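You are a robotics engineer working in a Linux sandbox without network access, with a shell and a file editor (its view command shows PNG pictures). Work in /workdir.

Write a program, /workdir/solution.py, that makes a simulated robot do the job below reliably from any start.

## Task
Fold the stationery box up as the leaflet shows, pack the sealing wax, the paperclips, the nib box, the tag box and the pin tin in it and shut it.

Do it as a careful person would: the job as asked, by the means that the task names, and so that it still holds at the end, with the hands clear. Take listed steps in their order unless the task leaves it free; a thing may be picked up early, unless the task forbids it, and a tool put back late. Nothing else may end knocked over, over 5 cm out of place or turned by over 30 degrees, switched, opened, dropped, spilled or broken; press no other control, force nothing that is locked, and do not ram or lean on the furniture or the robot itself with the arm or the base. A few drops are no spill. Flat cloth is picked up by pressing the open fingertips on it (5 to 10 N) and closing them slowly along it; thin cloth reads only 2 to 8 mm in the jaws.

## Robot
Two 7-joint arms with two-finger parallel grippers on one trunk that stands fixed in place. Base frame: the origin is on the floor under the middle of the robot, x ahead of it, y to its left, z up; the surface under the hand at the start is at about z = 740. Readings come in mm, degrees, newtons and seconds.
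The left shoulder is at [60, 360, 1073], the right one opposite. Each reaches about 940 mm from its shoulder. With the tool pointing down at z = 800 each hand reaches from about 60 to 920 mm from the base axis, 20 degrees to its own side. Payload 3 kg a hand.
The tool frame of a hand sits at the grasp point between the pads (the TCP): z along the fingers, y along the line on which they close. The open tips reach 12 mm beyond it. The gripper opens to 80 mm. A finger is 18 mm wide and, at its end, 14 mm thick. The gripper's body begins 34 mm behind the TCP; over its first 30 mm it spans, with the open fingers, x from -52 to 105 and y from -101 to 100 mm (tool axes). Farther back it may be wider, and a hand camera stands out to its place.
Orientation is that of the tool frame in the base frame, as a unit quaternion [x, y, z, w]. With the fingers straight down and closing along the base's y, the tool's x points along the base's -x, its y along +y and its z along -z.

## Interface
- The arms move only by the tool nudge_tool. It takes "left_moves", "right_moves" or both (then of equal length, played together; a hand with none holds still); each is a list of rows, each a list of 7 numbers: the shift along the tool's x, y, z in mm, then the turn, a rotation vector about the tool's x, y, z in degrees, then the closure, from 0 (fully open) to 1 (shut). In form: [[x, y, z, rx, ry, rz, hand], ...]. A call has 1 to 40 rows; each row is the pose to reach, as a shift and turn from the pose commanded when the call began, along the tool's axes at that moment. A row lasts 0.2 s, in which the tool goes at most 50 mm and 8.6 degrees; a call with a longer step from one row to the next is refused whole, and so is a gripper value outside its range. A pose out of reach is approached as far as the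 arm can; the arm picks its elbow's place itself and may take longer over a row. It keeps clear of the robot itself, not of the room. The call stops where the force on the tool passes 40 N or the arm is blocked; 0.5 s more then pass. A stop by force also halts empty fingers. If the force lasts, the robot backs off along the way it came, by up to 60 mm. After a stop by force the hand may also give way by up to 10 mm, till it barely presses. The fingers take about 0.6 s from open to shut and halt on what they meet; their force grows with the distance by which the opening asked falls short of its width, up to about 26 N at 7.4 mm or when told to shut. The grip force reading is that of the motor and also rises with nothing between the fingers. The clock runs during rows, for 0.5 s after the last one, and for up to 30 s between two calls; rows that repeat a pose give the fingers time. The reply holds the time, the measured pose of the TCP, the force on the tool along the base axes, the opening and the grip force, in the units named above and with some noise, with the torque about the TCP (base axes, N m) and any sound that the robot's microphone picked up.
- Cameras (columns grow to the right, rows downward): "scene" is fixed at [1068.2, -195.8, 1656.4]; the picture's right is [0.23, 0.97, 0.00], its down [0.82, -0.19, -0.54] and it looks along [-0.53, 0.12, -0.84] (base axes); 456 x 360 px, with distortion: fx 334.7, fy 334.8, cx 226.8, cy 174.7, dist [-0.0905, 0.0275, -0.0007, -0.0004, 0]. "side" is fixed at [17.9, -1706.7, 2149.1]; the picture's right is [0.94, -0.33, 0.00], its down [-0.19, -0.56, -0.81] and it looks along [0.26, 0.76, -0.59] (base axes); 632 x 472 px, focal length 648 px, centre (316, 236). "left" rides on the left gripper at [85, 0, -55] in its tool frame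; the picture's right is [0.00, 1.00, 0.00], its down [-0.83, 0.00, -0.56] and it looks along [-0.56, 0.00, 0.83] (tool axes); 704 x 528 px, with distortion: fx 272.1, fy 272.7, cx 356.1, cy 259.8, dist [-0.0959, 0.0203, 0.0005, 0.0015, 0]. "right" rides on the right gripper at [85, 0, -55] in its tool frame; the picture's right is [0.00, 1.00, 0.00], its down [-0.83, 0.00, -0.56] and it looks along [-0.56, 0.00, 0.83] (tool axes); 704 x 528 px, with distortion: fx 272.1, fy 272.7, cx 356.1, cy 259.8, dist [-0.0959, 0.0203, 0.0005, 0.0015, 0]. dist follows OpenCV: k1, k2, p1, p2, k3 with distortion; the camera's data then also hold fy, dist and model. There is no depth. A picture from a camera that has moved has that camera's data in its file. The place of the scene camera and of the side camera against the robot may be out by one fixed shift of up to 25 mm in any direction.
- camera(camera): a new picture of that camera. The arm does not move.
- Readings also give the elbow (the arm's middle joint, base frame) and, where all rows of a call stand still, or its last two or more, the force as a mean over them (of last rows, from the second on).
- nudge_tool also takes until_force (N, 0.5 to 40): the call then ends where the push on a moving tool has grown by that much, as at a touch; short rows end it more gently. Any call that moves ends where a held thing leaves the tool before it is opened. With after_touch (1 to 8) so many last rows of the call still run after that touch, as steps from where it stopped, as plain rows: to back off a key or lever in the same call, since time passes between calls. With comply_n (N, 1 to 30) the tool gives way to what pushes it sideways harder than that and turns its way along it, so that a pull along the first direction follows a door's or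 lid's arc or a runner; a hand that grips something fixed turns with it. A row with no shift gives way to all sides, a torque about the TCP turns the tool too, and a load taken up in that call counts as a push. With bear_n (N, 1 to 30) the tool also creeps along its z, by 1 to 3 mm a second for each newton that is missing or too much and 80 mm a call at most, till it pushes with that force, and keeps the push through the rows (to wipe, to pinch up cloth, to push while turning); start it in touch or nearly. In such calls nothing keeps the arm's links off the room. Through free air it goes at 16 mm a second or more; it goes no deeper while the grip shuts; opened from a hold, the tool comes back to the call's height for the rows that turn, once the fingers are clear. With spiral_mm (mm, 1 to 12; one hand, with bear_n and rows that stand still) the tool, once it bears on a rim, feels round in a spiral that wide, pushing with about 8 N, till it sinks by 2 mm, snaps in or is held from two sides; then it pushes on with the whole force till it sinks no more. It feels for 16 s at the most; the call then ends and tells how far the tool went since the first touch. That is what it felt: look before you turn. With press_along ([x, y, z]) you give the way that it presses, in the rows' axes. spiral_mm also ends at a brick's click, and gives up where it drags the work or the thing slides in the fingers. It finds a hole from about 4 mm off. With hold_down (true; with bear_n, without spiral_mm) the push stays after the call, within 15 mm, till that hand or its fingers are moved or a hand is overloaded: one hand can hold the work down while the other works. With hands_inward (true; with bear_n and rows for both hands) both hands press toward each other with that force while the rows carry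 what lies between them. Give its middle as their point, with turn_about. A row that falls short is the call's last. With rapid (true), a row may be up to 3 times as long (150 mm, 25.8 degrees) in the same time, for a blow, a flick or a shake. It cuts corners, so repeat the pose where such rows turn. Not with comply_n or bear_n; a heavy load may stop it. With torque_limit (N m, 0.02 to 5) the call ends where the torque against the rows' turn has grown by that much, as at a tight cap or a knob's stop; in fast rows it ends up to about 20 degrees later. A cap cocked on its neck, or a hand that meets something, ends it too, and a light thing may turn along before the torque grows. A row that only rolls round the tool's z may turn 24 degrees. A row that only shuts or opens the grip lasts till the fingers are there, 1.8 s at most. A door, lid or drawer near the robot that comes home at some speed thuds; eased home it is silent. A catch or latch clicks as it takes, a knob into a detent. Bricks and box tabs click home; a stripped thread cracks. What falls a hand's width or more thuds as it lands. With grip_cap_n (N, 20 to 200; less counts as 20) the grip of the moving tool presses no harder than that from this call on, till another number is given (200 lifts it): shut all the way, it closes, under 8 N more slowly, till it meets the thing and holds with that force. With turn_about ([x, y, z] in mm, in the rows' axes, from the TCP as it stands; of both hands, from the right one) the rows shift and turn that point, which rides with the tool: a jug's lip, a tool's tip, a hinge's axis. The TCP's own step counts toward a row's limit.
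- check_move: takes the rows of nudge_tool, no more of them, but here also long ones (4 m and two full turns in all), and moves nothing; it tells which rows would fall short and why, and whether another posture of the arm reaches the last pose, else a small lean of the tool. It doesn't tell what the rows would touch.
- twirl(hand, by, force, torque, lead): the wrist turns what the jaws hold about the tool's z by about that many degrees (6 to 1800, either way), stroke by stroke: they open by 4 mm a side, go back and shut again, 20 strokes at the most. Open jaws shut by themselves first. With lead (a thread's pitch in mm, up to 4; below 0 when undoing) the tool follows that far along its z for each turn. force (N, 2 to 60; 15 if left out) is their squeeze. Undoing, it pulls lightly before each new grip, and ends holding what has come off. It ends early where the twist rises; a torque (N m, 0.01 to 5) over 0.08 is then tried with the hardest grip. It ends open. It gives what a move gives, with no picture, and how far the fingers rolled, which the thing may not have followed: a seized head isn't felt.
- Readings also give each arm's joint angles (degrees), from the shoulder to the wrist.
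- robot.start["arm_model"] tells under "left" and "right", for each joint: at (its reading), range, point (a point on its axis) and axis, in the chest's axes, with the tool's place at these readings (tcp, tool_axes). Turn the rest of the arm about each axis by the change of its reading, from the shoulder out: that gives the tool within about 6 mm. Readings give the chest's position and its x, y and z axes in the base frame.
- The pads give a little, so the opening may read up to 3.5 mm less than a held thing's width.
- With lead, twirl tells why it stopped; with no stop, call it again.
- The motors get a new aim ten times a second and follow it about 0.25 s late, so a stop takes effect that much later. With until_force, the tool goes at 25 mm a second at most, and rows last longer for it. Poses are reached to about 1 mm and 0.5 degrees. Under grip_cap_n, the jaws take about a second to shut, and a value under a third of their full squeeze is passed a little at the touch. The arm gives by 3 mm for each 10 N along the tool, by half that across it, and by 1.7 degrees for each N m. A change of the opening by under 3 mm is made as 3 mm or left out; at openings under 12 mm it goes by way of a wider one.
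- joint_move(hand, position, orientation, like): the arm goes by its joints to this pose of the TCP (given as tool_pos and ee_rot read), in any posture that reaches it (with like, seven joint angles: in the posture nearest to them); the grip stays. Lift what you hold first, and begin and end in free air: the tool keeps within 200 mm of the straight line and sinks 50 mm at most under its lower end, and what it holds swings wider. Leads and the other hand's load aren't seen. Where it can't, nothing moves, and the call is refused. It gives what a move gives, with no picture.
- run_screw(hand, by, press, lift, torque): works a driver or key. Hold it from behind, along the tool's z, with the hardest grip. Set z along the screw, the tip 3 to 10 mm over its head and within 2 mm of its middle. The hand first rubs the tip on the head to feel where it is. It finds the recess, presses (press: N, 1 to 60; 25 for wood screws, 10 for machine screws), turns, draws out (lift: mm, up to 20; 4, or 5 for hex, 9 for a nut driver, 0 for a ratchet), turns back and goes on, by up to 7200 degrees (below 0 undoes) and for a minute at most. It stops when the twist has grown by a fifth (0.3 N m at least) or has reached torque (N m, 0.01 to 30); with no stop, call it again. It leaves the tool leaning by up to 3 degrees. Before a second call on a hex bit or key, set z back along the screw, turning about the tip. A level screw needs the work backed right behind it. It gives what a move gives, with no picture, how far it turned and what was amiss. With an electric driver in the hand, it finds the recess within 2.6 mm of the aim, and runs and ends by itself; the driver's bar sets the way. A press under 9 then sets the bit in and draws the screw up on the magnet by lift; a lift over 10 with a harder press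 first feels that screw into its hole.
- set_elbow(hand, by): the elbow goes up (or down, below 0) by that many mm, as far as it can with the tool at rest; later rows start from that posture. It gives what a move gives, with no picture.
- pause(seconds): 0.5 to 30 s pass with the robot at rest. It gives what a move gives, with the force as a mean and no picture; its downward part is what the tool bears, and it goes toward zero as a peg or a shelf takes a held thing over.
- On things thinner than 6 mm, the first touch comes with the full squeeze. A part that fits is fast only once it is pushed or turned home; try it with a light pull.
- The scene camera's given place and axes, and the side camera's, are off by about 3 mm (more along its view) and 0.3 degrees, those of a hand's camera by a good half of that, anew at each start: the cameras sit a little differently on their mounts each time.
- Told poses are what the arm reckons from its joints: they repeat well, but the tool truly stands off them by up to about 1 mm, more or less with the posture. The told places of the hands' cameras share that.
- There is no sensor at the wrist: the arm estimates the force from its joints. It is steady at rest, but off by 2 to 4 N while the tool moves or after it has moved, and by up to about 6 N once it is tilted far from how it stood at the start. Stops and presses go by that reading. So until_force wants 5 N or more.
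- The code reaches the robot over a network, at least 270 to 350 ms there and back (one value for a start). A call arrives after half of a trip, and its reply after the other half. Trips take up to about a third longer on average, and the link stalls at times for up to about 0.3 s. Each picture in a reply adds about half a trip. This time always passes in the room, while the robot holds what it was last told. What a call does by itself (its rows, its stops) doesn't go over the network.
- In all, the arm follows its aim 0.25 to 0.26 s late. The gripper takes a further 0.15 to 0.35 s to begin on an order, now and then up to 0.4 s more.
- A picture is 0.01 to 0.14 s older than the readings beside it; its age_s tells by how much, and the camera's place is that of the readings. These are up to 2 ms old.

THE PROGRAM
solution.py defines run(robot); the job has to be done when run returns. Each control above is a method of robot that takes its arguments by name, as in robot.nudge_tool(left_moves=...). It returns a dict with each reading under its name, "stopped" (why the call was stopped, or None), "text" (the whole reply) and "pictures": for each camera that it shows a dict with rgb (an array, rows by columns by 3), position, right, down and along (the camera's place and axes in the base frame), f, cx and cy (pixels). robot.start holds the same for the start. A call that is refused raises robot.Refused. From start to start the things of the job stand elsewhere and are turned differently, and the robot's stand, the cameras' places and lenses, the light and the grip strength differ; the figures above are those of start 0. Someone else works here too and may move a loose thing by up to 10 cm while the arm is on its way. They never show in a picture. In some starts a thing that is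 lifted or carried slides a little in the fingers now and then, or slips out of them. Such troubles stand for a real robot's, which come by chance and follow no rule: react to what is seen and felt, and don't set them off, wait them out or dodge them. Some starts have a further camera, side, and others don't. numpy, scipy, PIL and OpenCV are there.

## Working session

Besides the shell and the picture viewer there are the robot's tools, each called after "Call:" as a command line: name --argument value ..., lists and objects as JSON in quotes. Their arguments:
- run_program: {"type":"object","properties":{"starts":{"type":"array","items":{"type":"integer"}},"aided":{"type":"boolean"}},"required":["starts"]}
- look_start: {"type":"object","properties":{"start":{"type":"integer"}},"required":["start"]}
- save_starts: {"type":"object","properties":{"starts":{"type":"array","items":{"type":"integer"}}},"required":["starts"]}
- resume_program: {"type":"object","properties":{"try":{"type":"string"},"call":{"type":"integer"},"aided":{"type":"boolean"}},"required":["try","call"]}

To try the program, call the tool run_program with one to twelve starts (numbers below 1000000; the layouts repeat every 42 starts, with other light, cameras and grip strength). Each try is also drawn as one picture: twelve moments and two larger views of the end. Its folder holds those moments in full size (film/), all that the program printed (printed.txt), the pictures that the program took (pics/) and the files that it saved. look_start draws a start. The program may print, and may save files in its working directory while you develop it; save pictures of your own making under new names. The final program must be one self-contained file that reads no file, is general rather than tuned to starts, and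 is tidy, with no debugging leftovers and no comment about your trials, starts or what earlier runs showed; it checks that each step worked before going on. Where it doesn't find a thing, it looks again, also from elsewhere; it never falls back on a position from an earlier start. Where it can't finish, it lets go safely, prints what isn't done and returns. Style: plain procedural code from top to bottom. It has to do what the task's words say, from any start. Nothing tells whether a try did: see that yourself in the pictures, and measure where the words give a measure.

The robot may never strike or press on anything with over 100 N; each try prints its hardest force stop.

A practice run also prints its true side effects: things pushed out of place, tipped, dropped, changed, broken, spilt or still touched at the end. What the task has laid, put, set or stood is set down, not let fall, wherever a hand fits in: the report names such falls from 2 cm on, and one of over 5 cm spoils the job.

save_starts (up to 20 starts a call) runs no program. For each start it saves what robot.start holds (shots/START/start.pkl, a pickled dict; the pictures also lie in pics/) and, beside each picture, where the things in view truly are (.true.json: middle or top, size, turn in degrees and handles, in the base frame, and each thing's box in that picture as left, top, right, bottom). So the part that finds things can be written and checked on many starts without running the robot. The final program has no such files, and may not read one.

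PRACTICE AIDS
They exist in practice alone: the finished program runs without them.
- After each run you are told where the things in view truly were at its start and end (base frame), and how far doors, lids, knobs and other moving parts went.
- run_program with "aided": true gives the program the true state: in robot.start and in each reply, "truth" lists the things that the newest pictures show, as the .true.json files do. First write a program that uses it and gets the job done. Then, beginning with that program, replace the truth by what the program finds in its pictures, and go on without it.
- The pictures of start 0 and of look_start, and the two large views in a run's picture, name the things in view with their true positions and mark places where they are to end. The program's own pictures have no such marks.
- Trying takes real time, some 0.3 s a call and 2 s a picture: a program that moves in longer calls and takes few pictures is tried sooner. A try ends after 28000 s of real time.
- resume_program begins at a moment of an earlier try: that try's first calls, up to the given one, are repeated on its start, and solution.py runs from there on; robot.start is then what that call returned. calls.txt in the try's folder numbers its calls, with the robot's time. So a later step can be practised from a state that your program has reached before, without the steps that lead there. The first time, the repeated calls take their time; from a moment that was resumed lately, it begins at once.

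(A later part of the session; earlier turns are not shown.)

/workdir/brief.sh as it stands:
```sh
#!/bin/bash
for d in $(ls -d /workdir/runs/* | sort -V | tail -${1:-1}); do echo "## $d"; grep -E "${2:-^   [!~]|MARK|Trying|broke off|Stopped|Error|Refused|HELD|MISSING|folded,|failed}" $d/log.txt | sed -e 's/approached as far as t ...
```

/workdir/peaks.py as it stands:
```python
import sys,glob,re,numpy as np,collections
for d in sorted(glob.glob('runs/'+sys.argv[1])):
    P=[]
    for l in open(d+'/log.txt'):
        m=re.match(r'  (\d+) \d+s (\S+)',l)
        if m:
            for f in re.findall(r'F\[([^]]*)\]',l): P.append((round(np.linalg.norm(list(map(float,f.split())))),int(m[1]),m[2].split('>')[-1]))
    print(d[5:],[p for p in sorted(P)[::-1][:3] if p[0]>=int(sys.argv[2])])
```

Call:
run_program --starts '[296,297,299,300,301,303,304,305,307,308,309,311]' --aided true

```text
start 296: the program ran to its end; ended at 1116 s after 486 calls; force stops 0; side effects: none; picture: runs/108_start296/film.png
truly, at the start (base frame, mm): stationery box middle [592.0, 225.0, 741.0], turned 150.0 degrees; sealing wax middle [477.0, -208.0, 749.0], turned -53.0 degrees; stationery box inside top [592.0, 223.0, 743.0], turned 150.0 degrees; paperclips middle [641.0, -162.0, 750.0], turned 13.0 degrees; nib box middle [470.0, 564.0, 749.0], turned 7.0 degrees; tag box middle [613.0, 489.0, 749.0], turned -143.0 degrees; pin tin middle [534.0, -334.0, 750.0], turned -13.0 degrees; stationery box right front ear middle [542.0, 378.0, 741.0], turned to -0.0 degrees (shut 90.0, open 0.0); stationery box left lid wing middle [583.0, -12.0, 741.0], turned to 0.0 degrees (shut 90.0, open 0.0); stationery box right side middle [488.0, 285.0, 741.0], turned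 to 0.0 degrees (shut 90.0, open 0.0); stationery box wall top middle [659.0, 340.0, 741.0], turned to -0.0 degrees (shut 90.0, open 0.0); stationery box front wall middle [645.0, 317.0, 741.0], turned to -0.0 degrees (shut 90.0, open 0.0); stationery box inner wall middle [672.0, 363.0, 741.0], turned to 0.0 degrees (shut 90.0, open 0.0); stationery box lid flap middle [441.0, -37.0, 741.0], turned to 0.0 degrees (shut 90.0, open 0.0); stationery box lid middle [489.0, 46.0, 741.0], turned to 0.0 degrees (shut 90.0, open 0.0); stationery box left back ear middle [644.0, 74.0, 741.0], turned to 0.0 degrees (shut 90.0, open 0.0)
truly, at the end (base frame, mm): stationery box middle [565.0, 70.0, 741.0], turned 179.0 degrees; sealing wax middle [526.0, 68.0, 752.0], turned 179.0 degrees; stationery box inside top [565.0, 69.0, 743.0], turned 179.0 degrees; paperclips middle [532.0, 114.0, 753.0], turned -1.0 degrees; nib box middle [528.0, 27.0, 752.0], turned -1.0 degrees; tag box middle [612.0, 59.0, 752.0], turned 179.0 degrees; pin tin middle [610.0, 108.0, 753.0], turned 37.0 degrees; stationery box wall top middle [567.0, 149.0, 790.0], turned to 80.0 degrees (shut 90.0, open 0.0); stationery box lid flap middle [567.0, 140.0, 773.0], turned to 87.8 degrees (shut 90.0, open 0.0); stationery box front wall middle [567.0, 152.0, 766.0], turned to 89.5 degrees (shut 90.0, open 0.0); stationery box inner wall middle [567.0, 145.0, 767.0], turned to 99.0 degrees (shut 90.0, open 0.0); stationery box right front ear middle [500.0, 150.0, 766.0], turned to 89.6 degrees (shut 90.0, open 0.0); stationery box left front ear middle [634.0, 147.0, 766.0], turned to 89.6 degrees (shut 90.0, open 0.0); stationery box lid middle [565.0, 63.0, 791.0], turned to 91.6 degrees (shut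 90.0, open 0.0); stationery box right lid wing middle [473.0, 68.0, 773.0], turned to 89.6 degrees (shut 90.0, open 0.0); stationery box right side middle [469.0, 72.0, 766.0], turned to 90.0 degrees (shut 90.0, open 0.0)
truly, parts that move: stationery box right front ear turns from 90 (shut) to 0 (open) degrees: -0 at the start, -26.3 to 146.4 on the way, 89.6 at the end; stationery box left lid wing turns from 90 (shut) to 0 (open) degrees: 0 at the start, 0 to 157.6 on the way, 92.7 at the end; stationery box right side turns from 90 (shut) to 0 (open) degrees: 0 at the start, 0 to 147.4 on the way, 90 at the end; stationery box wall top turns from 90 (shut) to 0 (open) degrees: -0 at the start, -0.1 to 98.4 on the way, 80 at the end; stationery box front wall turns from 90 (shut) to 0 (open) degrees: -0 at the start, -0 to 90.5 on the way, 89.5 at the end; stationery box inner wall turns from 90 (shut) to 0 (open) degrees: 0 at the start, -0.4 to 110.9 on the way, 99 at the end; stationery box lid flap turns from 90 (shut) to 0 (open) degrees: 0 at the start, 0 to 134 on the way, 87.8 at the end; stationery box lid turns from 90 (shut) to 0 (open) degrees: 0 at the start, -0.4 to 92 on the way, 91.6 at the end

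start 297: the program ran to its end; ended at 1215 s after 537 calls; force stops 0; side effects: none; picture: runs/108_start297/film.png
truly, at the start (base frame, mm): stationery box middle [676.0, 169.0, 741.0], turned 29.0 degrees; sealing wax middle [701.0, -332.0, 749.0], turned 177.0 degrees; stationery box inside top [675.0, 170.0, 743.0], turned 29.0 degrees; paperclips middle [773.0, -80.0, 750.0], turned -127.0 degrees; nib box middle [647.0, 643.0, 749.0], turned 86.0 degrees; tag box middle [772.0, 431.0, 749.0], turned -64.0 degrees; pin tin middle [783.0, -214.0, 750.0], turned 59.0 degrees; stationery box lid middle [576.0, 349.0, 741.0], turned to 0.0 degrees (shut 90.0, open 0.0); stationery box lid flap middle [529.0, 433.0, 741.0], turned to 0.0 degrees (shut 90.0, open 0.0); stationery box right lid wing middle [671.0, 405.0, 741.0], turned to 0.0 degrees (shut 90.0, open 0.0); stationery box back wall middle [625.0, 261.0, 741.0], turned to -0.0 degrees (shut 90.0, open 0.0); stationery box left lid wing middle [478.0, 298.0, 741.0], turned to 0.0 degrees (shut 90.0, open 0.0); stationery box right back ear middle [730.0, 319.0, 741.0], turned to 0.0 degrees (shut 90.0, open 0.0); stationery box left back ear middle [520.0, 202.0, 741.0], turned to 0.0 degrees (shut 90.0, open 0.0); stationery box left front ear middle [623.0, 16.0, 741.0], turned to -0.0 degrees (shut 90.0, open 0.0); stationery box inner wall middle [754.0, 29.0, 741.0], turned to 0.0 degrees (shut 90.0, open 0.0)
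truly, at the end (base frame, mm): stationery box middle [649.0, -73.0, 741.0], turned 3.0 degrees; sealing wax middle [612.0, -76.0, 752.0], turned -177.0 degrees; paperclips middle [612.0, -29.0, 753.0], turned 3.0 degrees; nib box middle [614.0, -118.0, 752.0], turned 2.0 degrees; tag box middle [698.0, -81.0, 752.0], turned 3.0 degrees; pin tin middle [691.0, -28.0, 753.0], turned 107.0 degrees; stationery box wall top middle [654.0, -151.0, 790.0], turned to 79.8 degrees (shut 90.0, open 0.0); stationery box left front ear middle [586.0, -155.0, 765.0], turned to 89.6 degrees (shut 90.0, open 0.0); stationery box lid flap middle [653.0, -143.0, 774.0], turned to 88.3 degrees (shut 90.0, open 0.0); stationery box front wall middle [654.0, -155.0, 766.0], turned to 89.5 degrees (shut 90.0, open 0.0); stationery box inner wall middle [653.0, -148.0, 767.0], turned to 99.2 degrees (shut 90.0, open 0.0); stationery box left lid wing middle [557.0, -74.0, 773.0], turned to 90.0 degrees (shut 90.0, open 0.0); stationery box left side middle [553.0, -78.0, 766.0], turned to 90.2 degrees (shut 90.0, open 0.0); stationery box lid middle [649.0, -66.0, 792.0], turned to 91.1 degrees (shut 90.0, open 0.0); stationery box left back ear middle [576.0, 2.0, 765.0], turned to 89.4 degrees (shut 90.0, open 0.0); stationery box back wall middle [645.0, 10.0, 766.0], turned to 87.3 degrees (shut 90.0, open 0.0)
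truly, parts that move: stationery box lid turns from 90 (shut) to 0 (open) degrees: 0 at the start, -0.3 to 92 on the way, 91.1 at the end; stationery box lid flap turns from 90 (shut) to 0 (open) degrees: 0 at the start, 0 to 137.6 on the way, 88.3 at the end; stationery box right lid wing turns from 90 (shut) to 0 (open) degrees: 0 at the start, 0 to 160 on the way, 94.1 at the end; stationery box back wall turns from 90 (shut) to 0 (open) degrees: -0 at the start, -0.2 to 90.5 on the way, 87.3 at the end; stationery box left lid wing turns from 90 (shut) to 0 (open) degrees: 0 at the start, 0 to 159.8 on the way, 90 at the end; stationery box right back ear turns from 90 (shut) to 0 (open) degrees: 0 at the start, -41 to 149.4 on the way, 87.8 at the end; stationery box left back ear turns from 90 (shut) to 0 (open) degrees: 0 at the start, -29.6 to 147.1 on the way, 89.4 at the end; stationery box left front ear turns from 90 (shut) to 0 (open) degrees: -0 at the start, -25.6 to 151.7 on the way, 89.6 at the end

start 299: the program ran to its end; ended at 1156 s after 522 calls; force stops 0; side effects: none; picture: runs/108_start299/film.png
truly, at the start (base frame, mm): stationery box middle [574.0, 23.0, 741.0], turned 18.0 degrees; sealing wax middle [609.0, -234.0, 749.0], turned -37.0 degrees; stationery box inside top [574.0, 24.0, 743.0], turned 18.0 degrees; paperclips middle [748.0, -189.0, 750.0], turned -106.0 degrees; nib box middle [440.0, 445.0, 749.0], turned 111.0 degrees; tag box middle [634.0, 399.0, 749.0], turned 85.0 degrees; pin tin middle [488.0, -333.0, 750.0], turned -88.0 degrees; stationery box right lid wing middle [614.0, 256.0, 741.0], turned to 0.0 degrees (shut 90.0, open 0.0); stationery box lid flap middle [480.0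, 310.0, 741.0], turned to 0.0 degrees (shut 90.0, open 0.0); stationery box lid middle [510.0, 219.0, 741.0], turned to 0.0 degrees (shut 90.0, open 0.0); stationery box right back ear middle [656.0, 160.0, 741.0], turned to 0.0 degrees (shut 90.0, open 0.0); stationery box back wall middle [541.0, 123.0, 741.0], turned to -0.0 degrees (shut 90.0, open 0.0); stationery box left lid wing middle [404.0, 187.0, 741.0], turned to 0.0 degrees (shut 90.0, open 0.0); stationery box inner wall middle [624.0, -129.0, 741.0], turned to 0.0 degrees (shut 90.0, open 0.0); stationery box wall top middle [616.0, -104.0, 741.0], turned to -0.0 degrees (shut 90.0, open 0.0); stationery box front wall middle [607.0, -78.0, 741.0], turned to -0.0 degrees (shut 90.0, open 0.0)
truly, at the end (base frame, mm): stationery box middle [579.0, -70.0, 741.0], turned 1.0 degrees; sealing wax middle [542.0, -70.0, 752.0], turned 0.0 degrees; stationery box inside top [579.0, -68.0, 743.0], turned 1.0 degrees; paperclips middle [544.0, -25.0, 753.0], turned 0.0 degrees; nib box middle [543.0, -113.0, 752.0], turned 1.0 degrees; tag box middle [625.0, -79.0, 752.0], turned -180.0 degrees; pin tin middle [622.0, -28.0, 753.0], turned -48.0 degrees; stationery box wall top middle [580.0, -149.0, 790.0], turned to 80.7 degrees (shut 90.0, open 0.0); stationery box lid flap middle [580.0, -140.0, 774.0], turned to 88.1 degrees (shut 90.0, open 0.0); stationery box left front ear middle [513.0, -149.0, 766.0], turned to 89.6 degrees (shut 90.0, open 0.0); stationery box front wall middle [580.0, -152.0, 766.0], turned to 89.5 degrees (shut 90.0, open 0.0); stationery box inner wall middle [580.0, -145.0, 767.0], turned to 98.3 degrees (shut 90.0, open 0.0); stationery box lid middle [579.0, -63.0, 791.0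], turned to 91.3 degrees (shut 90.0, open 0.0); stationery box right front ear middle [647.0, -148.0, 766.0], turned to 89.6 degrees (shut 90.0, open 0.0); stationery box left lid wing middle [487.0, -67.0, 773.0], turned to 90.2 degrees (shut 90.0, open 0.0); stationery box left side middle [483.0, -71.0, 766.0], turned to 89.9 degrees (shut 90.0, open 0.0)
truly, parts that move: stationery box right lid wing turns from 90 (shut) to 0 (open) degrees: 0 at the start, 0 to 157.1 on the way, 92.3 at the end; stationery box lid flap turns from 90 (shut) to 0 (open) degrees: 0 at the start, 0 to 136.3 on the way, 88.1 at the end; stationery box lid turns from 90 (shut) to 0 (open) degrees: 0 at the start, 0 to 92 on the way, 91.3 at the end; stationery box right back ear turns from 90 (shut) to 0 (open) degrees: 0 at the start, -39.8 to 149.8 on the way, 87.8 at the end; stationery box back wall turns from 90 (shut) to 0 (open) degrees: -0 at the start, -0.4 to 90.5 on the way, 87.3 at the end; stationery box left lid wing turns from 90 (shut) to 0 (open) degrees: 0 at the start, 0 to 160.8 on the way, 90.2 at the end; stationery box inner wall turns from 90 (shut) to 0 (open) degrees: 0 at the start, 0 to 109.2 on the way, 98.3 at the end; stationery box wall top turns from 90 (shut) to 0 (open) degrees: -0 at the start, -0.1 to 97.6 on the way, 80.7 at the end

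start 300: the program ran to its end; ended at 1097 s after 471 calls; force stops 0; side effects: none; picture: runs/108_start300/film.png
truly, at the start (base frame, mm): stationery box middle [654.0, 146.0, 741.0], turned -159.0 degrees; sealing wax middle [588.0, -294.0, 749.0], turned -66.0 degrees; stationery box inside top [655.0, 144.0, 743.0], turned -159.0 degrees; paperclips middle [820.0, -366.0, 750.0], turned -163.0 degrees; nib box middle [656.0, 498.0, 749.0], turned -22.0 degrees; tag box middle [718.0, 400.0, 749.0], turned 35.0 degrees; pin tin middle [682.0, -270.0, 750.0], turned 119.0 degrees; stationery box right lid wing middle [626.0, -89.0, 741.0], turned to 0.0 degrees (shut 90.0, open 0.0); stationery box right front ear middle [503.0, 202.0, 741.0], turned to -0.0 degrees (shut 90.0, open 0.0); stationery box inner wall middle [596.0, 295.0, 741.0], turned to 0.0 degrees (shut 90.0, open 0.0); stationery box right back ear middle [580.0, 4.0, 741.0], turned to 0.0 degrees (shut 90.0, open 0.0); stationery box wall top middle [606.0, 270.0, 741.0], turned to -0.0 degrees (shut 90.0, open 0.0); stationery box front wall middle [616.0, 244.0, 741.0], turned to -0.0 degrees (shut 90.0, open 0.0); stationery box right side middle [541.0, 102.0, 741.0], turned to 0.0 degrees (shut 90.0, open 0.0); stationery box lid middle [728.0, -47.0, 741.0], turned to 0.0 degrees (shut 90.0, open 0.0); stationery box lid flap middle [763.0, -136.0, 741.0], turned to 0.0 degrees (shut 90.0, open 0.0)
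truly, at the end (base frame, mm): stationery box middle [642.0, 73.0, 741.0], turned -178.0 degrees; sealing wax middle [606.0, 68.0, 752.0], turned -178.0 degrees; stationery box inside top [643.0, 71.0, 743.0], turned -178.0 degrees; paperclips middle [606.0, 114.0, 753.0], turned -178.0 degrees; nib box middle [607.0, 25.0, 752.0], turned 1.0 degrees; tag box middle [690.0, 62.0, 752.0], turned 2.0 degrees; pin tin middle [685.0, 112.0, 753.0], turned 161.0 degrees; stationery box wall top middle [640.0, 151.0, 790.0], turned to 80.0 degrees (shut 90.0, open 0.0); stationery box right front ear middle [573.0, 149.0, 765.0], turned to 89.6 degrees (shut 90.0, open 0.0); stationery box lid flap middle [640.0, 143.0, 773.0], turned to 87.9 degrees (shut 90.0, open 0.0); stationery box front wall middle [640.0, 154.0, 766.0], turned to 89.5 degrees (shut 90.0, open 0.0); stationery box inner wall middle [640.0, 147.0, 767.0], turned to 99.0 degrees (shut 90.0, open 0.0); stationery box right lid wing middle [551.0, 66.0, 773.0], turned to 89.8 degrees (shut 90.0, open 0.0); stationery box right side middle [546.0, 70.0, 766.0], turned to 90.2 degrees (shut 90.0, open 0.0); stationery box lid middle [643.0, 65.0, 791.0], turned to 91.6 degrees (shut 90.0, open 0.0); stationery box left front ear middle [707.0, 153.0, 766.0], turned to 89.6 degrees (shut 90.0, open 0.0)
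truly, parts that move: stationery box right lid wing turns from 90 (shut) to 0 (open) degrees: 0 at the start, 0 to 160.1 on the way, 89.8 at the end; stationery box right front ear turns from 90 (shut) to 0 (open) degrees: -0 at the start, -25.5 to 147.8 on the way, 89.6 at the end; stationery box inner wall turns from 90 (shut) to 0 (open) degrees: 0 at the start, -0.2 to 111.1 on the way, 99 at the end; stationery box right back ear turns from 90 (shut) to 0 (open) degrees: 0 at the start, -30.4 to 147.4 on the way, 86.2 at the end; stationery box wall top turns from 90 (shut) to 0 (open) degrees: -0 at the start, -0.1 to 98.6 on the way, 80 at the end; stationery box front wall turns from 90 (shut) to 0 (open) degrees: -0 at the start, -0 to 90.6 on the way, 89.5 at the end; stationery box right side turns from 90 (shut) to 0 (open) degrees: 0 at the start, 0 to 147.3 on the way, 90.2 at the end; stationery box lid turns from 90 (shut) to 0 (open) degrees: 0 at the start, 0 to 92 on the way, 91.6 at the end

start 301: the program ran to its end; ended at 1195 s after 514 calls; force stops 0; side effects: none; picture: runs/108_start301/film.png
truly, at the start (base frame, mm): stationery box middle [711.0, 138.0, 741.0], turned -6.0 degrees; sealing wax middle [811.0, -219.0, 749.0], turned -163.0 degrees; stationery box inside top [711.0, 140.0, 743.0], turned -6.0 degrees; paperclips middle [651.0, -172.0, 750.0], turned -55.0 degrees; nib box middle [540.0, 619.0, 749.0], turned -79.0 degrees; tag box middle [550.0, 500.0, 749.0], turned 140.0 degrees; pin tin middle [819.0, -109.0, 750.0], turned -7.0 degrees; stationery box left back ear middle [602.0, 255.0, 741.0], turned to 0.0 degrees (shut 90.0, open 0.0); stationery box left side middle [591.0, 150.0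, 741.0], turned to 0.0 degrees (shut 90.0, open 0.0); stationery box left lid wing middle [623.0, 358.0, 741.0], turned to 0.0 degrees (shut 90.0, open 0.0); stationery box inner wall middle [694.0, -21.0, 741.0], turned to 0.0 degrees (shut 90.0, open 0.0); stationery box left front ear middle [580.0, 44.0, 741.0], turned to -0.0 degrees (shut 90.0, open 0.0); stationery box back wall middle [722.0, 243.0, 741.0], turned to -0.0 degrees (shut 90.0, open 0.0); stationery box wall top middle [697.0, 5.0, 741.0], turned to -0.0 degrees (shut 90.0, open 0.0); stationery box lid middle [732.0, 343.0, 741.0], turned to 0.0 degrees (shut 90.0, open 0.0); stationery box front wall middle [700.0, 33.0, 741.0], turned to -0.0 degrees (shut 90.0, open 0.0)
truly, at the end (base frame, mm): stationery box middle [637.0, -71.0, 741.0], turned 0.0 degrees; sealing wax middle [599.0, -72.0, 752.0], turned -180.0 degrees; stationery box inside top [637.0, -69.0, 743.0], turned 0.0 degrees; paperclips middle [602.0, -27.0, 753.0], turned 1.0 degrees; nib box middle [601.0, -117.0, 752.0], turned -180.0 degrees; tag box middle [685.0, -82.0, 752.0], turned 180.0 degrees; pin tin middle [679.0, -29.0, 753.0], turned 39.0 degrees; stationery box wall top middle [637.0, -150.0, 790.0], turned to 80.0 degrees (shut 90.0, open 0.0); stationery box left front ear middle [570.0, -149.0, 766.0], turned to 89.6 degrees (shut 90.0, open 0.0); stationery box front wall middle [637.0, -153.0, 766.0], turned to 89.5 degrees (shut 90.0, open 0.0); stationery box inner wall middle [637.0, -146.0, 767.0], turned to 99.0 degrees (shut 90.0, open 0.0); stationery box lid flap middle [637.0, -142.0, 763.0], turned to 86.5 degrees (shut 90.0, open 0.0); stationery box left side middle [541.0, -71.0, 766.0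], turned to 90.0 degrees (shut 90.0, open 0.0); stationery box left lid wing middle [545.0, -68.0, 768.0], turned to 90.3 degrees (shut 90.0, open 0.0); stationery box lid middle [637.0, -65.0, 786.0], turned to 93.5 degrees (shut 90.0, open 0.0); stationery box right front ear middle [705.0, -149.0, 766.0], turned to 89.6 degrees (shut 90.0, open 0.0)
truly, parts that move: stationery box left back ear turns from 90 (shut) to 0 (open) degrees: 0 at the start, -30 to 148.8 on the way, 86.7 at the end; stationery box left side turns from 90 (shut) to 0 (open) degrees: 0 at the start, 0 to 147.2 on the way, 90 at the end; stationery box left lid wing turns from 90 (shut) to 0 (open) degrees: 0 at the start, 0 to 158.4 on the way, 90.3 at the end; stationery box inner wall turns from 90 (shut) to 0 (open) degrees: 0 at the start, -0.4 to 110.8 on the way, 99 at the end; stationery box left front ear turns from 90 (shut) to 0 (open) degrees: -0 at the start, -25.3 to 148.9 on the way, 89.6 at the end; stationery box back wall turns from 90 (shut) to 0 (open) degrees: -0 at the start, -0.5 to 90.5 on the way, 89 at the end; stationery box wall top turns from 90 (shut) to 0 (open) degrees: -0 at the start, -0.1 to 98.6 on the way, 80 at the end; stationery box lid turns from 90 (shut) to 0 (open) degrees: 0 at the start, -0.1 to 93.5 on the way, 93.5 at the end

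start 303: the program ran to its end; ended at 1078 s after 460 calls; force stops 0; side effects: none; picture: runs/108_start303/film.png
truly, at the start (base frame, mm): stationery box middle [551.0, 229.0, 741.0], turned -171.0 degrees; sealing wax middle [571.0, -232.0, 749.0], turned -125.0 degrees; stationery box inside top [551.0, 228.0, 743.0], turned -171.0 degrees; paperclips middle [680.0, -238.0, 750.0], turned 82.0 degrees; nib box middle [429.0, 444.0, 749.0], turned 149.0 degrees; tag box middle [650.0, 506.0, 749.0], turned 38.0 degrees; pin tin middle [663.0, -354.0, 750.0], turned 159.0 degrees; stationery box lid flap middle [595.0, -70.0, 741.0], turned to 0.0 degrees (shut 90.0, open 0.0); stationery box right front ear middle [415.0, 318.0, 741.0], turned to -0.0 degrees (shut 90.0, open 0.0); stationery box wall top middle [531.0, 361.0, 741.0], turned to -0.0 degrees (shut 90.0, open 0.0); stationery box inner wall middle [527.0, 388.0, 741.0], turned to 0.0 degrees (shut 90.0, open 0.0); stationery box front wall middle [535.0, 334.0, 741.0], turned to -0.0 degrees (shut 90.0, open 0.0); stationery box right side middle [431.0, 212.0, 741.0], turned to 0.0 degrees (shut 90.0, open 0.0); stationery box left lid wing middle [691.0, 39.0, 741.0], turned to 0.0 degrees (shut 90.0, open 0.0); stationery box lid middle [581.0, 25.0, 741.0], turned to 0.0 degrees (shut 90.0, open 0.0); stationery box left front ear middle [654.0, 354.0, 741.0], turned to -0.0 degrees (shut 90.0, open 0.0)
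truly, at the end (base frame, mm): stationery box middle [542.0, 70.0, 741.0], turned -176.0 degrees; sealing wax middle [503.0, 63.0, 752.0], turned -176.0 degrees; stationery box inside top [542.0, 68.0, 743.0], turned -176.0 degrees; paperclips middle [504.0, 108.0, 753.0], turned -176.0 degrees; nib box middle [509.0, 20.0, 752.0], turned -175.0 degrees; tag box middle [590.0, 62.0, 752.0], turned 5.0 degrees; pin tin middle [582.0, 111.0, 753.0], turned -146.0 degrees; stationery box wall top middle [536.0, 148.0, 790.0], turned to 80.0 degrees (shut 90.0, open 0.0); stationery box lid flap middle [536.0, 140.0, 773.0], turned to 87.8 degrees (shut 90.0, open 0.0); stationery box front wall middle [535.0, 151.0, 766.0], turned to 89.5 degrees (shut 90.0, open 0.0); stationery box inner wall middle [536.0, 144.0, 767.0], turned to 99.0 degrees (shut 90.0, open 0.0); stationery box left front ear middle [603.0, 153.0, 766.0], turned to 89.6 degrees (shut 90.0, open 0.0); stationery box right front ear middle [468.0, 143.0, 766.0], turned to 89.6 degrees (shut 90.0, open 0.0); stationery box lid middle [542.0, 62.0, 791.0], turned to 91.6 degrees (shut 90.0, open 0.0); stationery box left lid wing middle [632.0, 73.0, 773.0], turned to 94.4 degrees (shut 90.0, open 0.0); stationery box left side middle [638.0, 77.0, 766.0], turned to 89.4 degrees (shut 90.0, open 0.0)
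truly, parts that move: stationery box lid flap turns from 90 (shut) to 0 (open) degrees: 0 at the start, 0 to 135.6 on the way, 87.8 at the end; stationery box right front ear turns from 90 (shut) to 0 (open) degrees: -0 at the start, -25.8 to 148.8 on the way, 89.6 at the end; stationery box wall top turns from 90 (shut) to 0 (open) degrees: -0 at the start, -0.1 to 98.5 on the way, 80 at the end; stationery box inner wall turns from 90 (shut) to 0 (open) degrees: 0 at the start, 0 to 110.1 on the way, 99 at the end; stationery box front wall turns from 90 (shut) to 0 (open) degrees: -0 at the start, -0 to 90.6 on the way, 89.5 at the end; stationery box right side turns from 90 (shut) to 0 (open) degrees: 0 at the start, 0 to 147.2 on the way, 90 at the end; stationery box left lid wing turns from 90 (shut) to 0 (open) degrees: 0 at the start, 0 to 160.4 on the way, 94.4 at the end; stationery box lid turns from 90 (shut) to 0 (open) degrees: 0 at the start, 0 to 92 on the way, 91.6 at the end

start 304: the program ran to its end; ended at 1202 s after 517 calls; force stops 0; side effects: none; picture: runs/108_start304/film.png
truly, at the start (base frame, mm): stationery box middle [576.0, 35.0, 741.0], turned -10.0 degrees; sealing wax middle [648.0, -473.0, 749.0], turned -16.0 degrees; stationery box inside top [577.0, 37.0, 743.0], turned -10.0 degrees; paperclips middle [671.0, -295.0, 750.0], turned -76.0 degrees; nib box middle [550.0, 429.0, 749.0], turned 77.0 degrees; tag box middle [752.0, 432.0, 749.0], turned -151.0 degrees; pin tin middle [546.0, -209.0, 750.0], turned -67.0 degrees; stationery box lid middle [612.0, 238.0, 741.0], turned to 0.0 degrees (shut 90.0, open 0.0); stationery box left lid wing middle [503.0, 260.0, 741.0], turned to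 0.0 degrees (shut 90.0, open 0.0); stationery box lid flap middle [628.0, 333.0, 741.0], turned to 0.0 degrees (shut 90.0, open 0.0); stationery box back wall middle [594.0, 139.0, 741.0], turned to -0.0 degrees (shut 90.0, open 0.0); stationery box left back ear middle [476.0, 159.0, 741.0], turned to 0.0 degrees (shut 90.0, open 0.0); stationery box right lid wing middle [721.0, 223.0, 741.0], turned to 0.0 degrees (shut 90.0, open 0.0); stationery box right back ear middle [713.0, 118.0, 741.0], turned to 0.0 degrees (shut 90.0, open 0.0); stationery box left side middle [458.0, 56.0, 741.0], turned to 0.0 degrees (shut 90.0, open 0.0); stationery box inner wall middle [549.0, -123.0, 741.0], turned to 0.0 degrees (shut 90.0, open 0.0)
truly, at the end (base frame, mm): stationery box middle [577.0, -70.0, 741.0], turned -1.0 degrees; sealing wax middle [539.0, -69.0, 752.0], turned -1.0 degrees; stationery box inside top [577.0, -68.0, 743.0], turned -1.0 degrees; paperclips middle [543.0, -25.0, 753.0], turned -1.0 degrees; nib box middle [541.0, -113.0, 752.0], turned -1.0 degrees; tag box middle [624.0, -78.0, 752.0], turned 179.0 degrees; pin tin middle [621.0, -30.0, 753.0], turned -28.0 degrees; stationery box wall top middle [576.0, -148.0, 790.0], turned to 79.9 degrees (shut 90.0, open 0.0); stationery box front wall middle [576.0, -151.0, 766.0], turned to 89.5 degrees (shut 90.0, open 0.0); stationery box left front ear middle [509.0, -147.0, 766.0], turned to 89.6 degrees (shut 90.0, open 0.0); stationery box inner wall middle [576.0, -144.0, 767.0], turned to 99.2 degrees (shut 90.0, open 0.0); stationery box lid flap middle [576.0, -140.0, 763.0], turned to 85.7 degrees (shut 90.0, open 0.0); stationery box right front ear middle [644.0, -149.0, 766.0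], turned to 89.6 degrees (shut 90.0, open 0.0); stationery box lid middle [577.0, -63.0, 786.0], turned to 94.1 degrees (shut 90.0, open 0.0); stationery box left lid wing middle [485.0, -65.0, 768.0], turned to 89.4 degrees (shut 90.0, open 0.0); stationery box left side middle [480.0, -69.0, 766.0], turned to 89.6 degrees (shut 90.0, open 0.0)
truly, parts that move: stationery box lid turns from 90 (shut) to 0 (open) degrees: 0 at the start, 0 to 94.1 on the way, 94.1 at the end; stationery box left lid wing turns from 90 (shut) to 0 (open) degrees: 0 at the start, 0 to 157.3 on the way, 89.4 at the end; stationery box lid flap turns from 90 (shut) to 0 (open) degrees: 0 at the start, 0 to 134.7 on the way, 85.7 at the end; stationery box back wall turns from 90 (shut) to 0 (open) degrees: -0 at the start, -0 to 90.5 on the way, 88.3 at the end; stationery box left back ear turns from 90 (shut) to 0 (open) degrees: 0 at the start, -32.2 to 143.2 on the way, 85.5 at the end; stationery box right lid wing turns from 90 (shut) to 0 (open) degrees: 0 at the start, 0 to 157.1 on the way, 92.3 at the end; stationery box right back ear turns from 90 (shut) to 0 (open) degrees: 0 at the start, -34.9 to 144.7 on the way, 84.7 at the end; stationery box left side turns from 90 (shut) to 0 (open) degrees: 0 at the start, 0 to 147.6 on the way, 89.6 at the end

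start 305: the program ran to its end; ended at 962 s after 415 calls; force stops 0; side effects: none; picture: runs/108_start305/film.png
truly, at the start (base frame, mm): stationery box middle [593.0, 110.0, 741.0], turned -176.0 degrees; sealing wax middle [515.0, -329.0, 749.0], turned -157.0 degrees; stationery box inside top [593.0, 108.0, 743.0], turned -176.0 degrees; paperclips middle [788.0, -395.0, 750.0], turned 52.0 degrees; nib box middle [614.0, 436.0, 749.0], turned 82.0 degrees; tag box middle [709.0, 383.0, 749.0], turned 21.0 degrees; pin tin middle [635.0, -430.0, 750.0], turned 154.0 degrees; stationery box lid flap middle [612.0, -192.0, 741.0], turned to 0.0 degrees (shut 90.0, open 0.0); stationery box right lid wing middle [496.0, -106.0, 741.0], turned to 0.0 degrees (shut 90.0, open 0.0); stationery box right front ear middle [466.0, 209.0, 741.0], turned to -0.0 degrees (shut 90.0, open 0.0); stationery box lid middle [606.0, -96.0, 741.0], turned to 0.0 degrees (shut 90.0, open 0.0); stationery box right side middle [473.0, 102.0, 741.0], turned to 0.0 degrees (shut 90.0, open 0.0); stationery box front wall middle [586.0, 215.0, 741.0], turned to -0.0 degrees (shut 90.0, open 0.0); stationery box wall top middle [584.0, 243.0, 741.0], turned to -0.0 degrees (shut 90.0, open 0.0); stationery box inner wall middle [583.0, 270.0, 741.0], turned to 0.0 degrees (shut 90.0, open 0.0); stationery box right back ear middle [479.0, -3.0, 741.0], turned to 0.0 degrees (shut 90.0, open 0.0)
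truly, at the end (base frame, mm): stationery box middle [582.0, 68.0, 741.0], turned -177.0 degrees; sealing wax middle [544.0, 62.0, 752.0], turned -177.0 degrees; stationery box inside top [582.0, 67.0, 743.0], turned -177.0 degrees; paperclips middle [546.0, 107.0, 753.0], turned -177.0 degrees; nib box middle [548.0, 20.0, 752.0], turned 3.0 degrees; tag box middle [631.0, 61.0, 752.0], turned 3.0 degrees; pin tin middle [623.0, 108.0, 753.0], turned -153.0 degrees; stationery box wall top middle [578.0, 147.0, 790.0], turned to 80.1 degrees (shut 90.0, open 0.0); stationery box lid flap middle [578.0, 138.0, 773.0], turned to 87.8 degrees (shut 90.0, open 0.0); stationery box front wall middle [578.0, 150.0, 766.0], turned to 89.5 degrees (shut 90.0, open 0.0); stationery box inner wall middle [578.0, 143.0, 767.0], turned to 98.9 degrees (shut 90.0, open 0.0); stationery box right front ear middle [511.0, 143.0, 766.0], turned to 89.6 degrees (shut 90.0, open 0.0); stationery box left front ear middle [645.0, 151.0, 766.0], turned to 89.6 degrees (shut 90.0, open 0.0); stationery box lid middle [583.0, 61.0, 791.0], turned to 91.7 degrees (shut 90.0, open 0.0); stationery box right lid wing middle [491.0, 59.0, 772.0], turned to 89.7 degrees (shut 90.0, open 0.0); stationery box right side middle [486.0, 63.0, 766.0], turned to 89.9 degrees (shut 90.0, open 0.0)
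truly, parts that move: stationery box lid flap turns from 90 (shut) to 0 (open) degrees: 0 at the start, 0 to 133.1 on the way, 87.8 at the end; stationery box right lid wing turns from 90 (shut) to 0 (open) degrees: 0 at the start, 0 to 159.3 on the way, 89.7 at the end; stationery box right front ear turns from 90 (shut) to 0 (open) degrees: -0 at the start, -25.8 to 145.7 on the way, 89.6 at the end; stationery box lid turns from 90 (shut) to 0 (open) degrees: 0 at the start, -1.3 to 92 on the way, 91.7 at the end; stationery box right side turns from 90 (shut) to 0 (open) degrees: 0 at the start, 0 to 146.9 on the way, 89.9 at the end; stationery box front wall turns from 90 (shut) to 0 (open) degrees: -0 at the start, -0 to 90.5 on the way, 89.5 at the end; stationery box wall top turns from 90 (shut) to 0 (open) degrees: -0 at the start, -0.1 to 97.4 on the way, 80.1 at the end; stationery box inner wall turns from 90 (shut) to 0 (open) degrees: 0 at the start, 0 to 110.7 on the way, 98.9 at the end

start 307: the program ran to its end; ended at 1101 s after 477 calls; force stops 0; side effects: none; picture: runs/108_start307/film.png
truly, at the start (base frame, mm): stationery box middle [659.0, 28.0, 741.0], turned -4.0 degrees; sealing wax middle [700.0, -226.0, 749.0], turned -168.0 degrees; stationery box inside top [659.0, 30.0, 743.0], turned -4.0 degrees; paperclips middle [834.0, -266.0, 750.0], turned 176.0 degrees; nib box middle [481.0, 452.0, 749.0], turned 74.0 degrees; tag box middle [618.0, 551.0, 749.0], turned -173.0 degrees; pin tin middle [568.0, -220.0, 750.0], turned 139.0 degrees; stationery box inner wall middle [648.0, -132.0, 741.0], turned to 0.0 degrees (shut 90.0, open 0.0); stationery box wall top middle [650.0, -105.0, 741.0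], turned to -0.0 degrees (shut 90.0, open 0.0); stationery box left front ear middle [531.0, -71.0, 741.0], turned to -0.0 degrees (shut 90.0, open 0.0); stationery box front wall middle [652.0, -78.0, 741.0], turned to -0.0 degrees (shut 90.0, open 0.0); stationery box lid flap middle [681.0, 329.0, 741.0], turned to 0.0 degrees (shut 90.0, open 0.0); stationery box left lid wing middle [564.0, 245.0, 741.0], turned to 0.0 degrees (shut 90.0, open 0.0); stationery box lid middle [674.0, 234.0, 741.0], turned to 0.0 degrees (shut 90.0, open 0.0); stationery box right front ear middle [772.0, -88.0, 741.0], turned to -0.0 degrees (shut 90.0, open 0.0); stationery box left side middle [539.0, 36.0, 741.0], turned to 0.0 degrees (shut 90.0, open 0.0)
truly, at the end (base frame, mm): stationery box middle [642.0, -71.0, 741.0], turned -3.0 degrees; sealing wax middle [603.0, -71.0, 752.0], turned 177.0 degrees; stationery box inside top [642.0, -69.0, 743.0], turned -3.0 degrees; paperclips middle [610.0, -24.0, 753.0], turned 176.0 degrees; nib box middle [604.0, -111.0, 752.0], turned -3.0 degrees; tag box middle [689.0, -81.0, 752.0], turned 177.0 degrees; pin tin middle [687.0, -30.0, 753.0], turned 176.0 degrees; stationery box wall top middle [638.0, -149.0, 790.0], turned to 80.2 degrees (shut 90.0, open 0.0); stationery box left front ear middle [571.0, -146.0, 766.0], turned to 89.6 degrees (shut 90.0, open 0.0); stationery box lid flap middle [639.0, -141.0, 772.0], turned to 87.6 degrees (shut 90.0, open 0.0); stationery box front wall middle [638.0, -153.0, 766.0], turned to 89.5 degrees (shut 90.0, open 0.0); stationery box inner wall middle [638.0, -146.0, 767.0], turned to 98.9 degrees (shut 90.0, open 0.0); stationery box left lid wing middle [550.0, -63.0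, 772.0], turned to 89.7 degrees (shut 90.0, open 0.0); stationery box left side middle [545.0, -67.0, 766.0], turned to 89.8 degrees (shut 90.0, open 0.0); stationery box lid middle [642.0, -64.0, 790.0], turned to 91.9 degrees (shut 90.0, open 0.0); stationery box right front ear middle [706.0, -152.0, 766.0], turned to 89.6 degrees (shut 90.0, open 0.0)
truly, parts that move: stationery box inner wall turns from 90 (shut) to 0 (open) degrees: 0 at the start, -0.5 to 112 on the way, 98.9 at the end; stationery box wall top turns from 90 (shut) to 0 (open) degrees: -0 at the start, -0.1 to 98 on the way, 80.2 at the end; stationery box left front ear turns from 90 (shut) to 0 (open) degrees: -0 at the start, -24.2 to 149.3 on the way, 89.6 at the end; stationery box front wall turns from 90 (shut) to 0 (open) degrees: -0 at the start, -0 to 90.5 on the way, 89.5 at the end; stationery box lid flap turns from 90 (shut) to 0 (open) degrees: 0 at the start, 0 to 136.4 on the way, 87.6 at the end; stationery box left lid wing turns from 90 (shut) to 0 (open) degrees: 0 at the start, 0 to 157.7 on the way, 89.7 at the end; stationery box lid turns from 90 (shut) to 0 (open) degrees: 0 at the start, 0 to 91.9 on the way, 91.9 at the end; stationery box right front ear turns from 90 (shut) to 0 (open) degrees: -0 at the start, -39.7 to 145.1 on the way, 89.6 at the end

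start 308: the program ran to its end; ended at 1093 s after 475 calls; force stops 0; side effects: none; picture: runs/108_start308/film.png
truly, at the start (base frame, mm): stationery box middle [596.0, -14.0, 741.0], turned -178.0 degrees; sealing wax middle [487.0, -389.0, 749.0], turned 134.0 degrees; stationery box inside top [596.0, -16.0, 743.0], turned -178.0 degrees; paperclips middle [796.0, -356.0, 750.0], turned 74.0 degrees; nib box middle [538.0, 353.0, 749.0], turned -68.0 degrees; tag box middle [675.0, 236.0, 749.0], turned -122.0 degrees; pin tin middle [720.0, -482.0, 750.0], turned -126.0 degrees; stationery box lid flap middle [608.0, -316.0, 741.0], turned to 0.0 degrees (shut 90.0, open 0.0); stationery box right lid wing middle [494.0, -228.0, 741.0], turned to 0.0 degrees (shut 90.0, open 0.0); stationery box lid middle [604.0, -220.0, 741.0], turned to 0.0 degrees (shut 90.0, open 0.0); stationery box front wall middle [592.0, 92.0, 741.0], turned to -0.0 degrees (shut 90.0, open 0.0); stationery box wall top middle [591.0, 119.0, 741.0], turned to -0.0 degrees (shut 90.0, open 0.0); stationery box right front ear middle [471.0, 88.0, 741.0], turned to -0.0 degrees (shut 90.0, open 0.0); stationery box inner wall middle [590.0, 146.0, 741.0], turned to 0.0 degrees (shut 90.0, open 0.0); stationery box right side middle [475.0, -19.0, 741.0], turned to 0.0 degrees (shut 90.0, open 0.0); stationery box right back ear middle [480.0, -124.0, 741.0], turned to 0.0 degrees (shut 90.0, open 0.0)
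truly, at the end (base frame, mm): stationery box middle [610.0, 73.0, 741.0], turned -178.0 degrees; sealing wax middle [571.0, 69.0, 752.0], turned 1.0 degrees; stationery box inside top [610.0, 71.0, 743.0], turned -178.0 degrees; paperclips middle [575.0, 113.0, 753.0], turned -178.0 degrees; nib box middle [575.0, 24.0, 752.0], turned -178.0 degrees; tag box middle [658.0, 64.0, 752.0], turned 2.0 degrees; pin tin middle [652.0, 112.0, 753.0], turned -74.0 degrees; stationery box wall top middle [608.0, 151.0, 790.0], turned to 80.0 degrees (shut 90.0, open 0.0); stationery box right front ear middle [540.0, 150.0, 766.0], turned to 89.6 degrees (shut 90.0, open 0.0); stationery box lid flap middle [608.0, 143.0, 773.0], turned to 87.9 degrees (shut 90.0, open 0.0); stationery box front wall middle [607.0, 155.0, 766.0], turned to 89.5 degrees (shut 90.0, open 0.0); stationery box inner wall middle [608.0, 148.0, 767.0], turned to 99.1 degrees (shut 90.0, open 0.0); stationery box lid middle [610.0, 66.0, 791.0], turned to 91.6 degrees (shut 90.0, open 0.0); stationery box right lid wing middle [518.0, 67.0, 773.0], turned to 89.6 degrees (shut 90.0, open 0.0); stationery box left front ear middle [675.0, 153.0, 766.0], turned to 89.6 degrees (shut 90.0, open 0.0); stationery box right side middle [513.0, 70.0, 766.0], turned to 90.0 degrees (shut 90.0, open 0.0)
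truly, parts that move: stationery box lid flap turns from 90 (shut) to 0 (open) degrees: 0 at the start, 0 to 133.6 on the way, 87.9 at the end; stationery box right lid wing turns from 90 (shut) to 0 (open) degrees: 0 at the start, 0 to 157.8 on the way, 89.6 at the end; stationery box lid turns from 90 (shut) to 0 (open) degrees: 0 at the start, 0 to 92 on the way, 91.6 at the end; stationery box front wall turns from 90 (shut) to 0 (open) degrees: -0 at the start, -0 to 90.6 on the way, 89.5 at the end; stationery box wall top turns from 90 (shut) to 0 (open) degrees: -0 at the start, -0.1 to 98.4 on the way, 80 at the end; stationery box right front ear turns from 90 (shut) to 0 (open) degrees: -0 at the start, -27.6 to 148 on the way, 89.6 at the end; stationery box inner wall turns from 90 (shut) to 0 (open) degrees: 0 at the start, -0.6 to 112.8 on the way, 99.1 at the end; stationery box right side turns from 90 (shut) to 0 (open) degrees: 0 at the start, 0 to 147.8 on the way, 90 at the end

start 309: the program ran to its end; ended at 1071 s after 465 calls; force stops 0; side effects: none; picture: runs/108_start309/film.png
truly, at the start (base frame, mm): stationery box middle [580.0, -117.0, 741.0], turned -29.0 degrees; sealing wax middle [554.0, -418.0, 749.0], turned -172.0 degrees; stationery box inside top [581.0, -116.0, 743.0], turned -29.0 degrees; paperclips middle [705.0, -311.0, 750.0], turned -70.0 degrees; nib box middle [637.0, 257.0, 749.0], turned -5.0 degrees; tag box middle [746.0, 338.0, 749.0], turned -128.0 degrees; pin tin middle [446.0, -322.0, 750.0], turned -169.0 degrees; stationery box right front ear middle [634.0, -269.0, 741.0], turned to -0.0 degrees (shut 90.0, open 0.0); stationery box inner wall middle [503.0, -258.0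, 741.0], turned to 0.0 degrees (shut 90.0, open 0.0); stationery box wall top middle [516.0, -234.0, 741.0], turned to -0.0 degrees (shut 90.0, open 0.0); stationery box front wall middle [529.0, -210.0, 741.0], turned to -0.0 degrees (shut 90.0, open 0.0); stationery box left lid wing middle [584.0, 119.0, 741.0], turned to 0.0 degrees (shut 90.0, open 0.0); stationery box right side middle [686.0, -175.0, 741.0], turned to 0.0 degrees (shut 90.0, open 0.0); stationery box lid flap middle [726.0, 148.0, 741.0], turned to 0.0 degrees (shut 90.0, open 0.0); stationery box lid middle [679.0, 63.0, 741.0], turned to 0.0 degrees (shut 90.0, open 0.0); stationery box left back ear middle [525.0, 33.0, 741.0], turned to 0.0 degrees (shut 90.0, open 0.0)
truly, at the end (base frame, mm): stationery box middle [606.0, -68.0, 741.0], turned -1.0 degrees; sealing wax middle [567.0, -68.0, 752.0], turned 179.0 degrees; stationery box inside top [606.0, -66.0, 743.0], turned -1.0 degrees; nib box middle [569.0, -110.0, 752.0], turned 0.0 degrees; tag box middle [652.0, -76.0, 752.0], turned -1.0 degrees; pin tin middle [648.0, -27.0, 753.0], turned -132.0 degrees; stationery box wall top middle [605.0, -146.0, 790.0], turned to 79.9 degrees (shut 90.0, open 0.0); stationery box left front ear middle [538.0, -145.0, 766.0], turned to 89.6 degrees (shut 90.0, open 0.0); stationery box front wall middle [605.0, -149.0, 766.0], turned to 89.5 degrees (shut 90.0, open 0.0); stationery box inner wall middle [605.0, -142.0, 767.0], turned to 99.1 degrees (shut 90.0, open 0.0); stationery box lid flap middle [605.0, -138.0, 763.0], turned to 85.9 degrees (shut 90.0, open 0.0); stationery box lid middle [606.0, -61.0, 786.0], turned to 94.0 degrees (shut 90.0, open 0.0); stationery box right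 front ear middle [673.0, -147.0, 766.0], turned to 89.6 degrees (shut 90.0, open 0.0); stationery box left side middle [510.0, -66.0, 766.0], turned to 89.7 degrees (shut 90.0, open 0.0); stationery box left lid wing middle [514.0, -62.0, 768.0], turned to 89.8 degrees (shut 90.0, open 0.0); stationery box left back ear middle [538.0, 12.0, 766.0], turned to 89.5 degrees (shut 90.0, open 0.0)
truly, parts that move: stationery box right front ear turns from 90 (shut) to 0 (open) degrees: -0 at the start, -40 to 150.6 on the way, 89.6 at the end; stationery box inner wall turns from 90 (shut) to 0 (open) degrees: 0 at the start, -0.4 to 110.5 on the way, 99.1 at the end; stationery box wall top turns from 90 (shut) to 0 (open) degrees: -0 at the start, -0.1 to 97.4 on the way, 79.9 at the end; stationery box front wall turns from 90 (shut) to 0 (open) degrees: -0 at the start, -0 to 90.5 on the way, 89.5 at the end; stationery box left lid wing turns from 90 (shut) to 0 (open) degrees: 0 at the start, 0 to 161.9 on the way, 89.8 at the end; stationery box right side turns from 90 (shut) to 0 (open) degrees: 0 at the start, 0 to 149.7 on the way, 88.8 at the end; stationery box lid flap turns from 90 (shut) to 0 (open) degrees: 0 at the start, 0 to 135.7 on the way, 85.9 at the end; stationery box lid turns from 90 (shut) to 0 (open) degrees: 0 at the start, 0 to 94 on the way, 94 at the end

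start 311: the program ran to its end; ended at 1169 s after 508 calls; force stops 0; side effects: none; picture: runs/108_start311/film.png
truly, at the start (base frame, mm): stationery box middle [621.0, -53.0, 741.0], turned 26.0 degrees; sealing wax middle [476.0, -335.0, 749.0], turned 62.0 degrees; stationery box inside top [621.0, -51.0, 743.0], turned 26.0 degrees; paperclips middle [602.0, -412.0, 750.0], turned -144.0 degrees; nib box middle [565.0, 348.0, 749.0], turned 90.0 degrees; tag box middle [663.0, 312.0, 749.0], turned 4.0 degrees; pin tin middle [729.0, -320.0, 750.0], turned -115.0 degrees; stationery box right lid wing middle [628.0, 184.0, 741.0], turned to 0.0 degrees (shut 90.0, open 0.0); stationery box lid middle [530.0, 132.0, 741.0], turned to 0.0 degrees (shut 90.0, open 0.0); stationery box lid flap middle [488.0, 219.0, 741.0], turned to 0.0 degrees (shut 90.0, open 0.0); stationery box left front ear middle [561.0, -202.0, 741.0], turned to -0.0 degrees (shut 90.0, open 0.0); stationery box right back ear middle [683.0, 95.0, 741.0], turned to 0.0 degrees (shut 90.0, open 0.0); stationery box left side middle [513.0, -106.0, 741.0], turned to 0.0 degrees (shut 90.0, open 0.0); stationery box back wall middle [575.0, 42.0, 741.0], turned to -0.0 degrees (shut 90.0, open 0.0); stationery box left lid wing middle [430.0, 86.0, 741.0], turned to 0.0 degrees (shut 90.0, open 0.0); stationery box front wall middle [668.0, -148.0, 741.0], turned to -0.0 degrees (shut 90.0, open 0.0)
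truly, at the end (base frame, mm): stationery box middle [579.0, -71.0, 741.0], turned 1.0 degrees; sealing wax middle [541.0, -72.0, 752.0], turned 1.0 degrees; stationery box inside top [579.0, -69.0, 743.0], turned 1.0 degrees; paperclips middle [544.0, -27.0, 753.0], turned -178.0 degrees; nib box middle [543.0, -115.0, 752.0], turned 1.0 degrees; tag box middle [628.0, -79.0, 752.0], turned 1.0 degrees; pin tin middle [621.0, -27.0, 753.0], turned -74.0 degrees; stationery box wall top middle [580.0, -149.0, 790.0], turned to 80.0 degrees (shut 90.0, open 0.0); stationery box lid flap middle [580.0, -141.0, 771.0], turned to 87.3 degrees (shut 90.0, open 0.0); stationery box left front ear middle [513.0, -150.0, 766.0], turned to 89.6 degrees (shut 90.0, open 0.0); stationery box front wall middle [580.0, -153.0, 766.0], turned to 89.5 degrees (shut 90.0, open 0.0); stationery box inner wall middle [580.0, -145.0, 767.0], turned to 99.1 degrees (shut 90.0, open 0.0); stationery box right front ear middle [647.0, -148.0, 766.0], turned to 89.6 degrees (shut 90.0, open 0.0); stationery box lid middle [579.0, -64.0, 790.0], turned to 92.3 degrees (shut 90.0, open 0.0); stationery box left lid wing middle [487.0, -68.0, 771.0], turned to 89.9 degrees (shut 90.0, open 0.0); stationery box left side middle [482.0, -72.0, 766.0], turned to 89.9 degrees (shut 90.0, open 0.0)
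truly, parts that move: stationery box right lid wing turns from 90 (shut) to 0 (open) degrees: 0 at the start, 0 to 158.2 on the way, 93 at the end; stationery box lid turns from 90 (shut) to 0 (open) degrees: 0 at the start, 0 to 92.3 on the way, 92.3 at the end; stationery box lid flap turns from 90 (shut) to 0 (open) degrees: 0 at the start, 0 to 133.8 on the way, 87.3 at the end; stationery box left front ear turns from 90 (shut) to 0 (open) degrees: -0 at the start, -26.2 to 147.1 on the way, 89.6 at the end; stationery box right back ear turns from 90 (shut) to 0 (open) degrees: 0 at the start, -40.8 to 147.8 on the way, 86.4 at the end; stationery box left side turns from 90 (shut) to 0 (open) degrees: 0 at the start, 0 to 147.4 on the way, 89.9 at the end; stationery box back wall turns from 90 (shut) to 0 (open) degrees: -0 at the start, -0.2 to 90.5 on the way, 87.3 at the end; stationery box left lid wing turns from 90 (shut) to 0 (open) degrees: 0 at the start, 0 to 159 on the way, 89.9 at the end
```

```bash
cd /workdir; rm -rf src_108; cp -r src src_108; grep -c "The box is folded" runs/108_*/log.txt | cut -d: -f2 | tr '\n' ' '; echo; python3 lifts3.py '108_*'; ./brief.sh 12 '^   ! .*(leant|limit|blocked)|broke off|Stopped|Error|failed' | grep -v '^$' | cut -c1-200; python3 peaks.py '108_*' 32 | grep -v '\[\]'
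```

```text
1 1 1 1 1 1 1 1 1 1 1 1 
side 25 bad 2 F hist ok [(9, 3), (10, 8), (11, 9), (12, 2), (14, 1)]
    ('108_start304', 4.9, 1, 5.2, 19, 19, 5, 2, 0, False)
    ('108_start305', 6.5, 1, 6.0, 8, 11, 5, 1, 8.0, False)
wing 24 bad 1 F hist ok [(8, 1), (9, 7), (10, 2), (11, 4), (12, 5), (13, 3), (15, 1)]
    ('108_start311', 5.9, 2, 6.3, 8, 11, 5, 2, 4.0, False)
flap 12 bad 0 F hist ok [(10, 1), (11, 1), (12, 6), (13, 4)]
front 12 bad 0 F hist ok [(11, 4), (12, 5), (13, 1), (14, 1), (16, 1)]
## /workdir/runs/108_start296
## /workdir/runs/108_start297
A step broke off: stopped in row 20 (right hand): the held thing left the tool
## /workdir/runs/108_start299
A step broke off: stopped in row 9 (left hand): the held thing left the tool
A step broke off: the nib box has moved.
## /workdir/runs/108_start300
## /workdir/runs/108_start301
A step broke off: stopped in row 15 (right hand): the held thing left the tool
## /workdir/runs/108_start303
A step broke off: the sealing wax has moved.
## /workdir/runs/108_start304
## /workdir/runs/108_start305
## /workdir/runs/108_start307
## /workdir/runs/108_start308
A step broke off: the nib box has moved.
A step broke off: stopped in row 9 (left hand): the held thing left the tool
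## /workdir/runs/108_start309
## /workdir/runs/108_start311
A step broke off: the tag box has moved.
```

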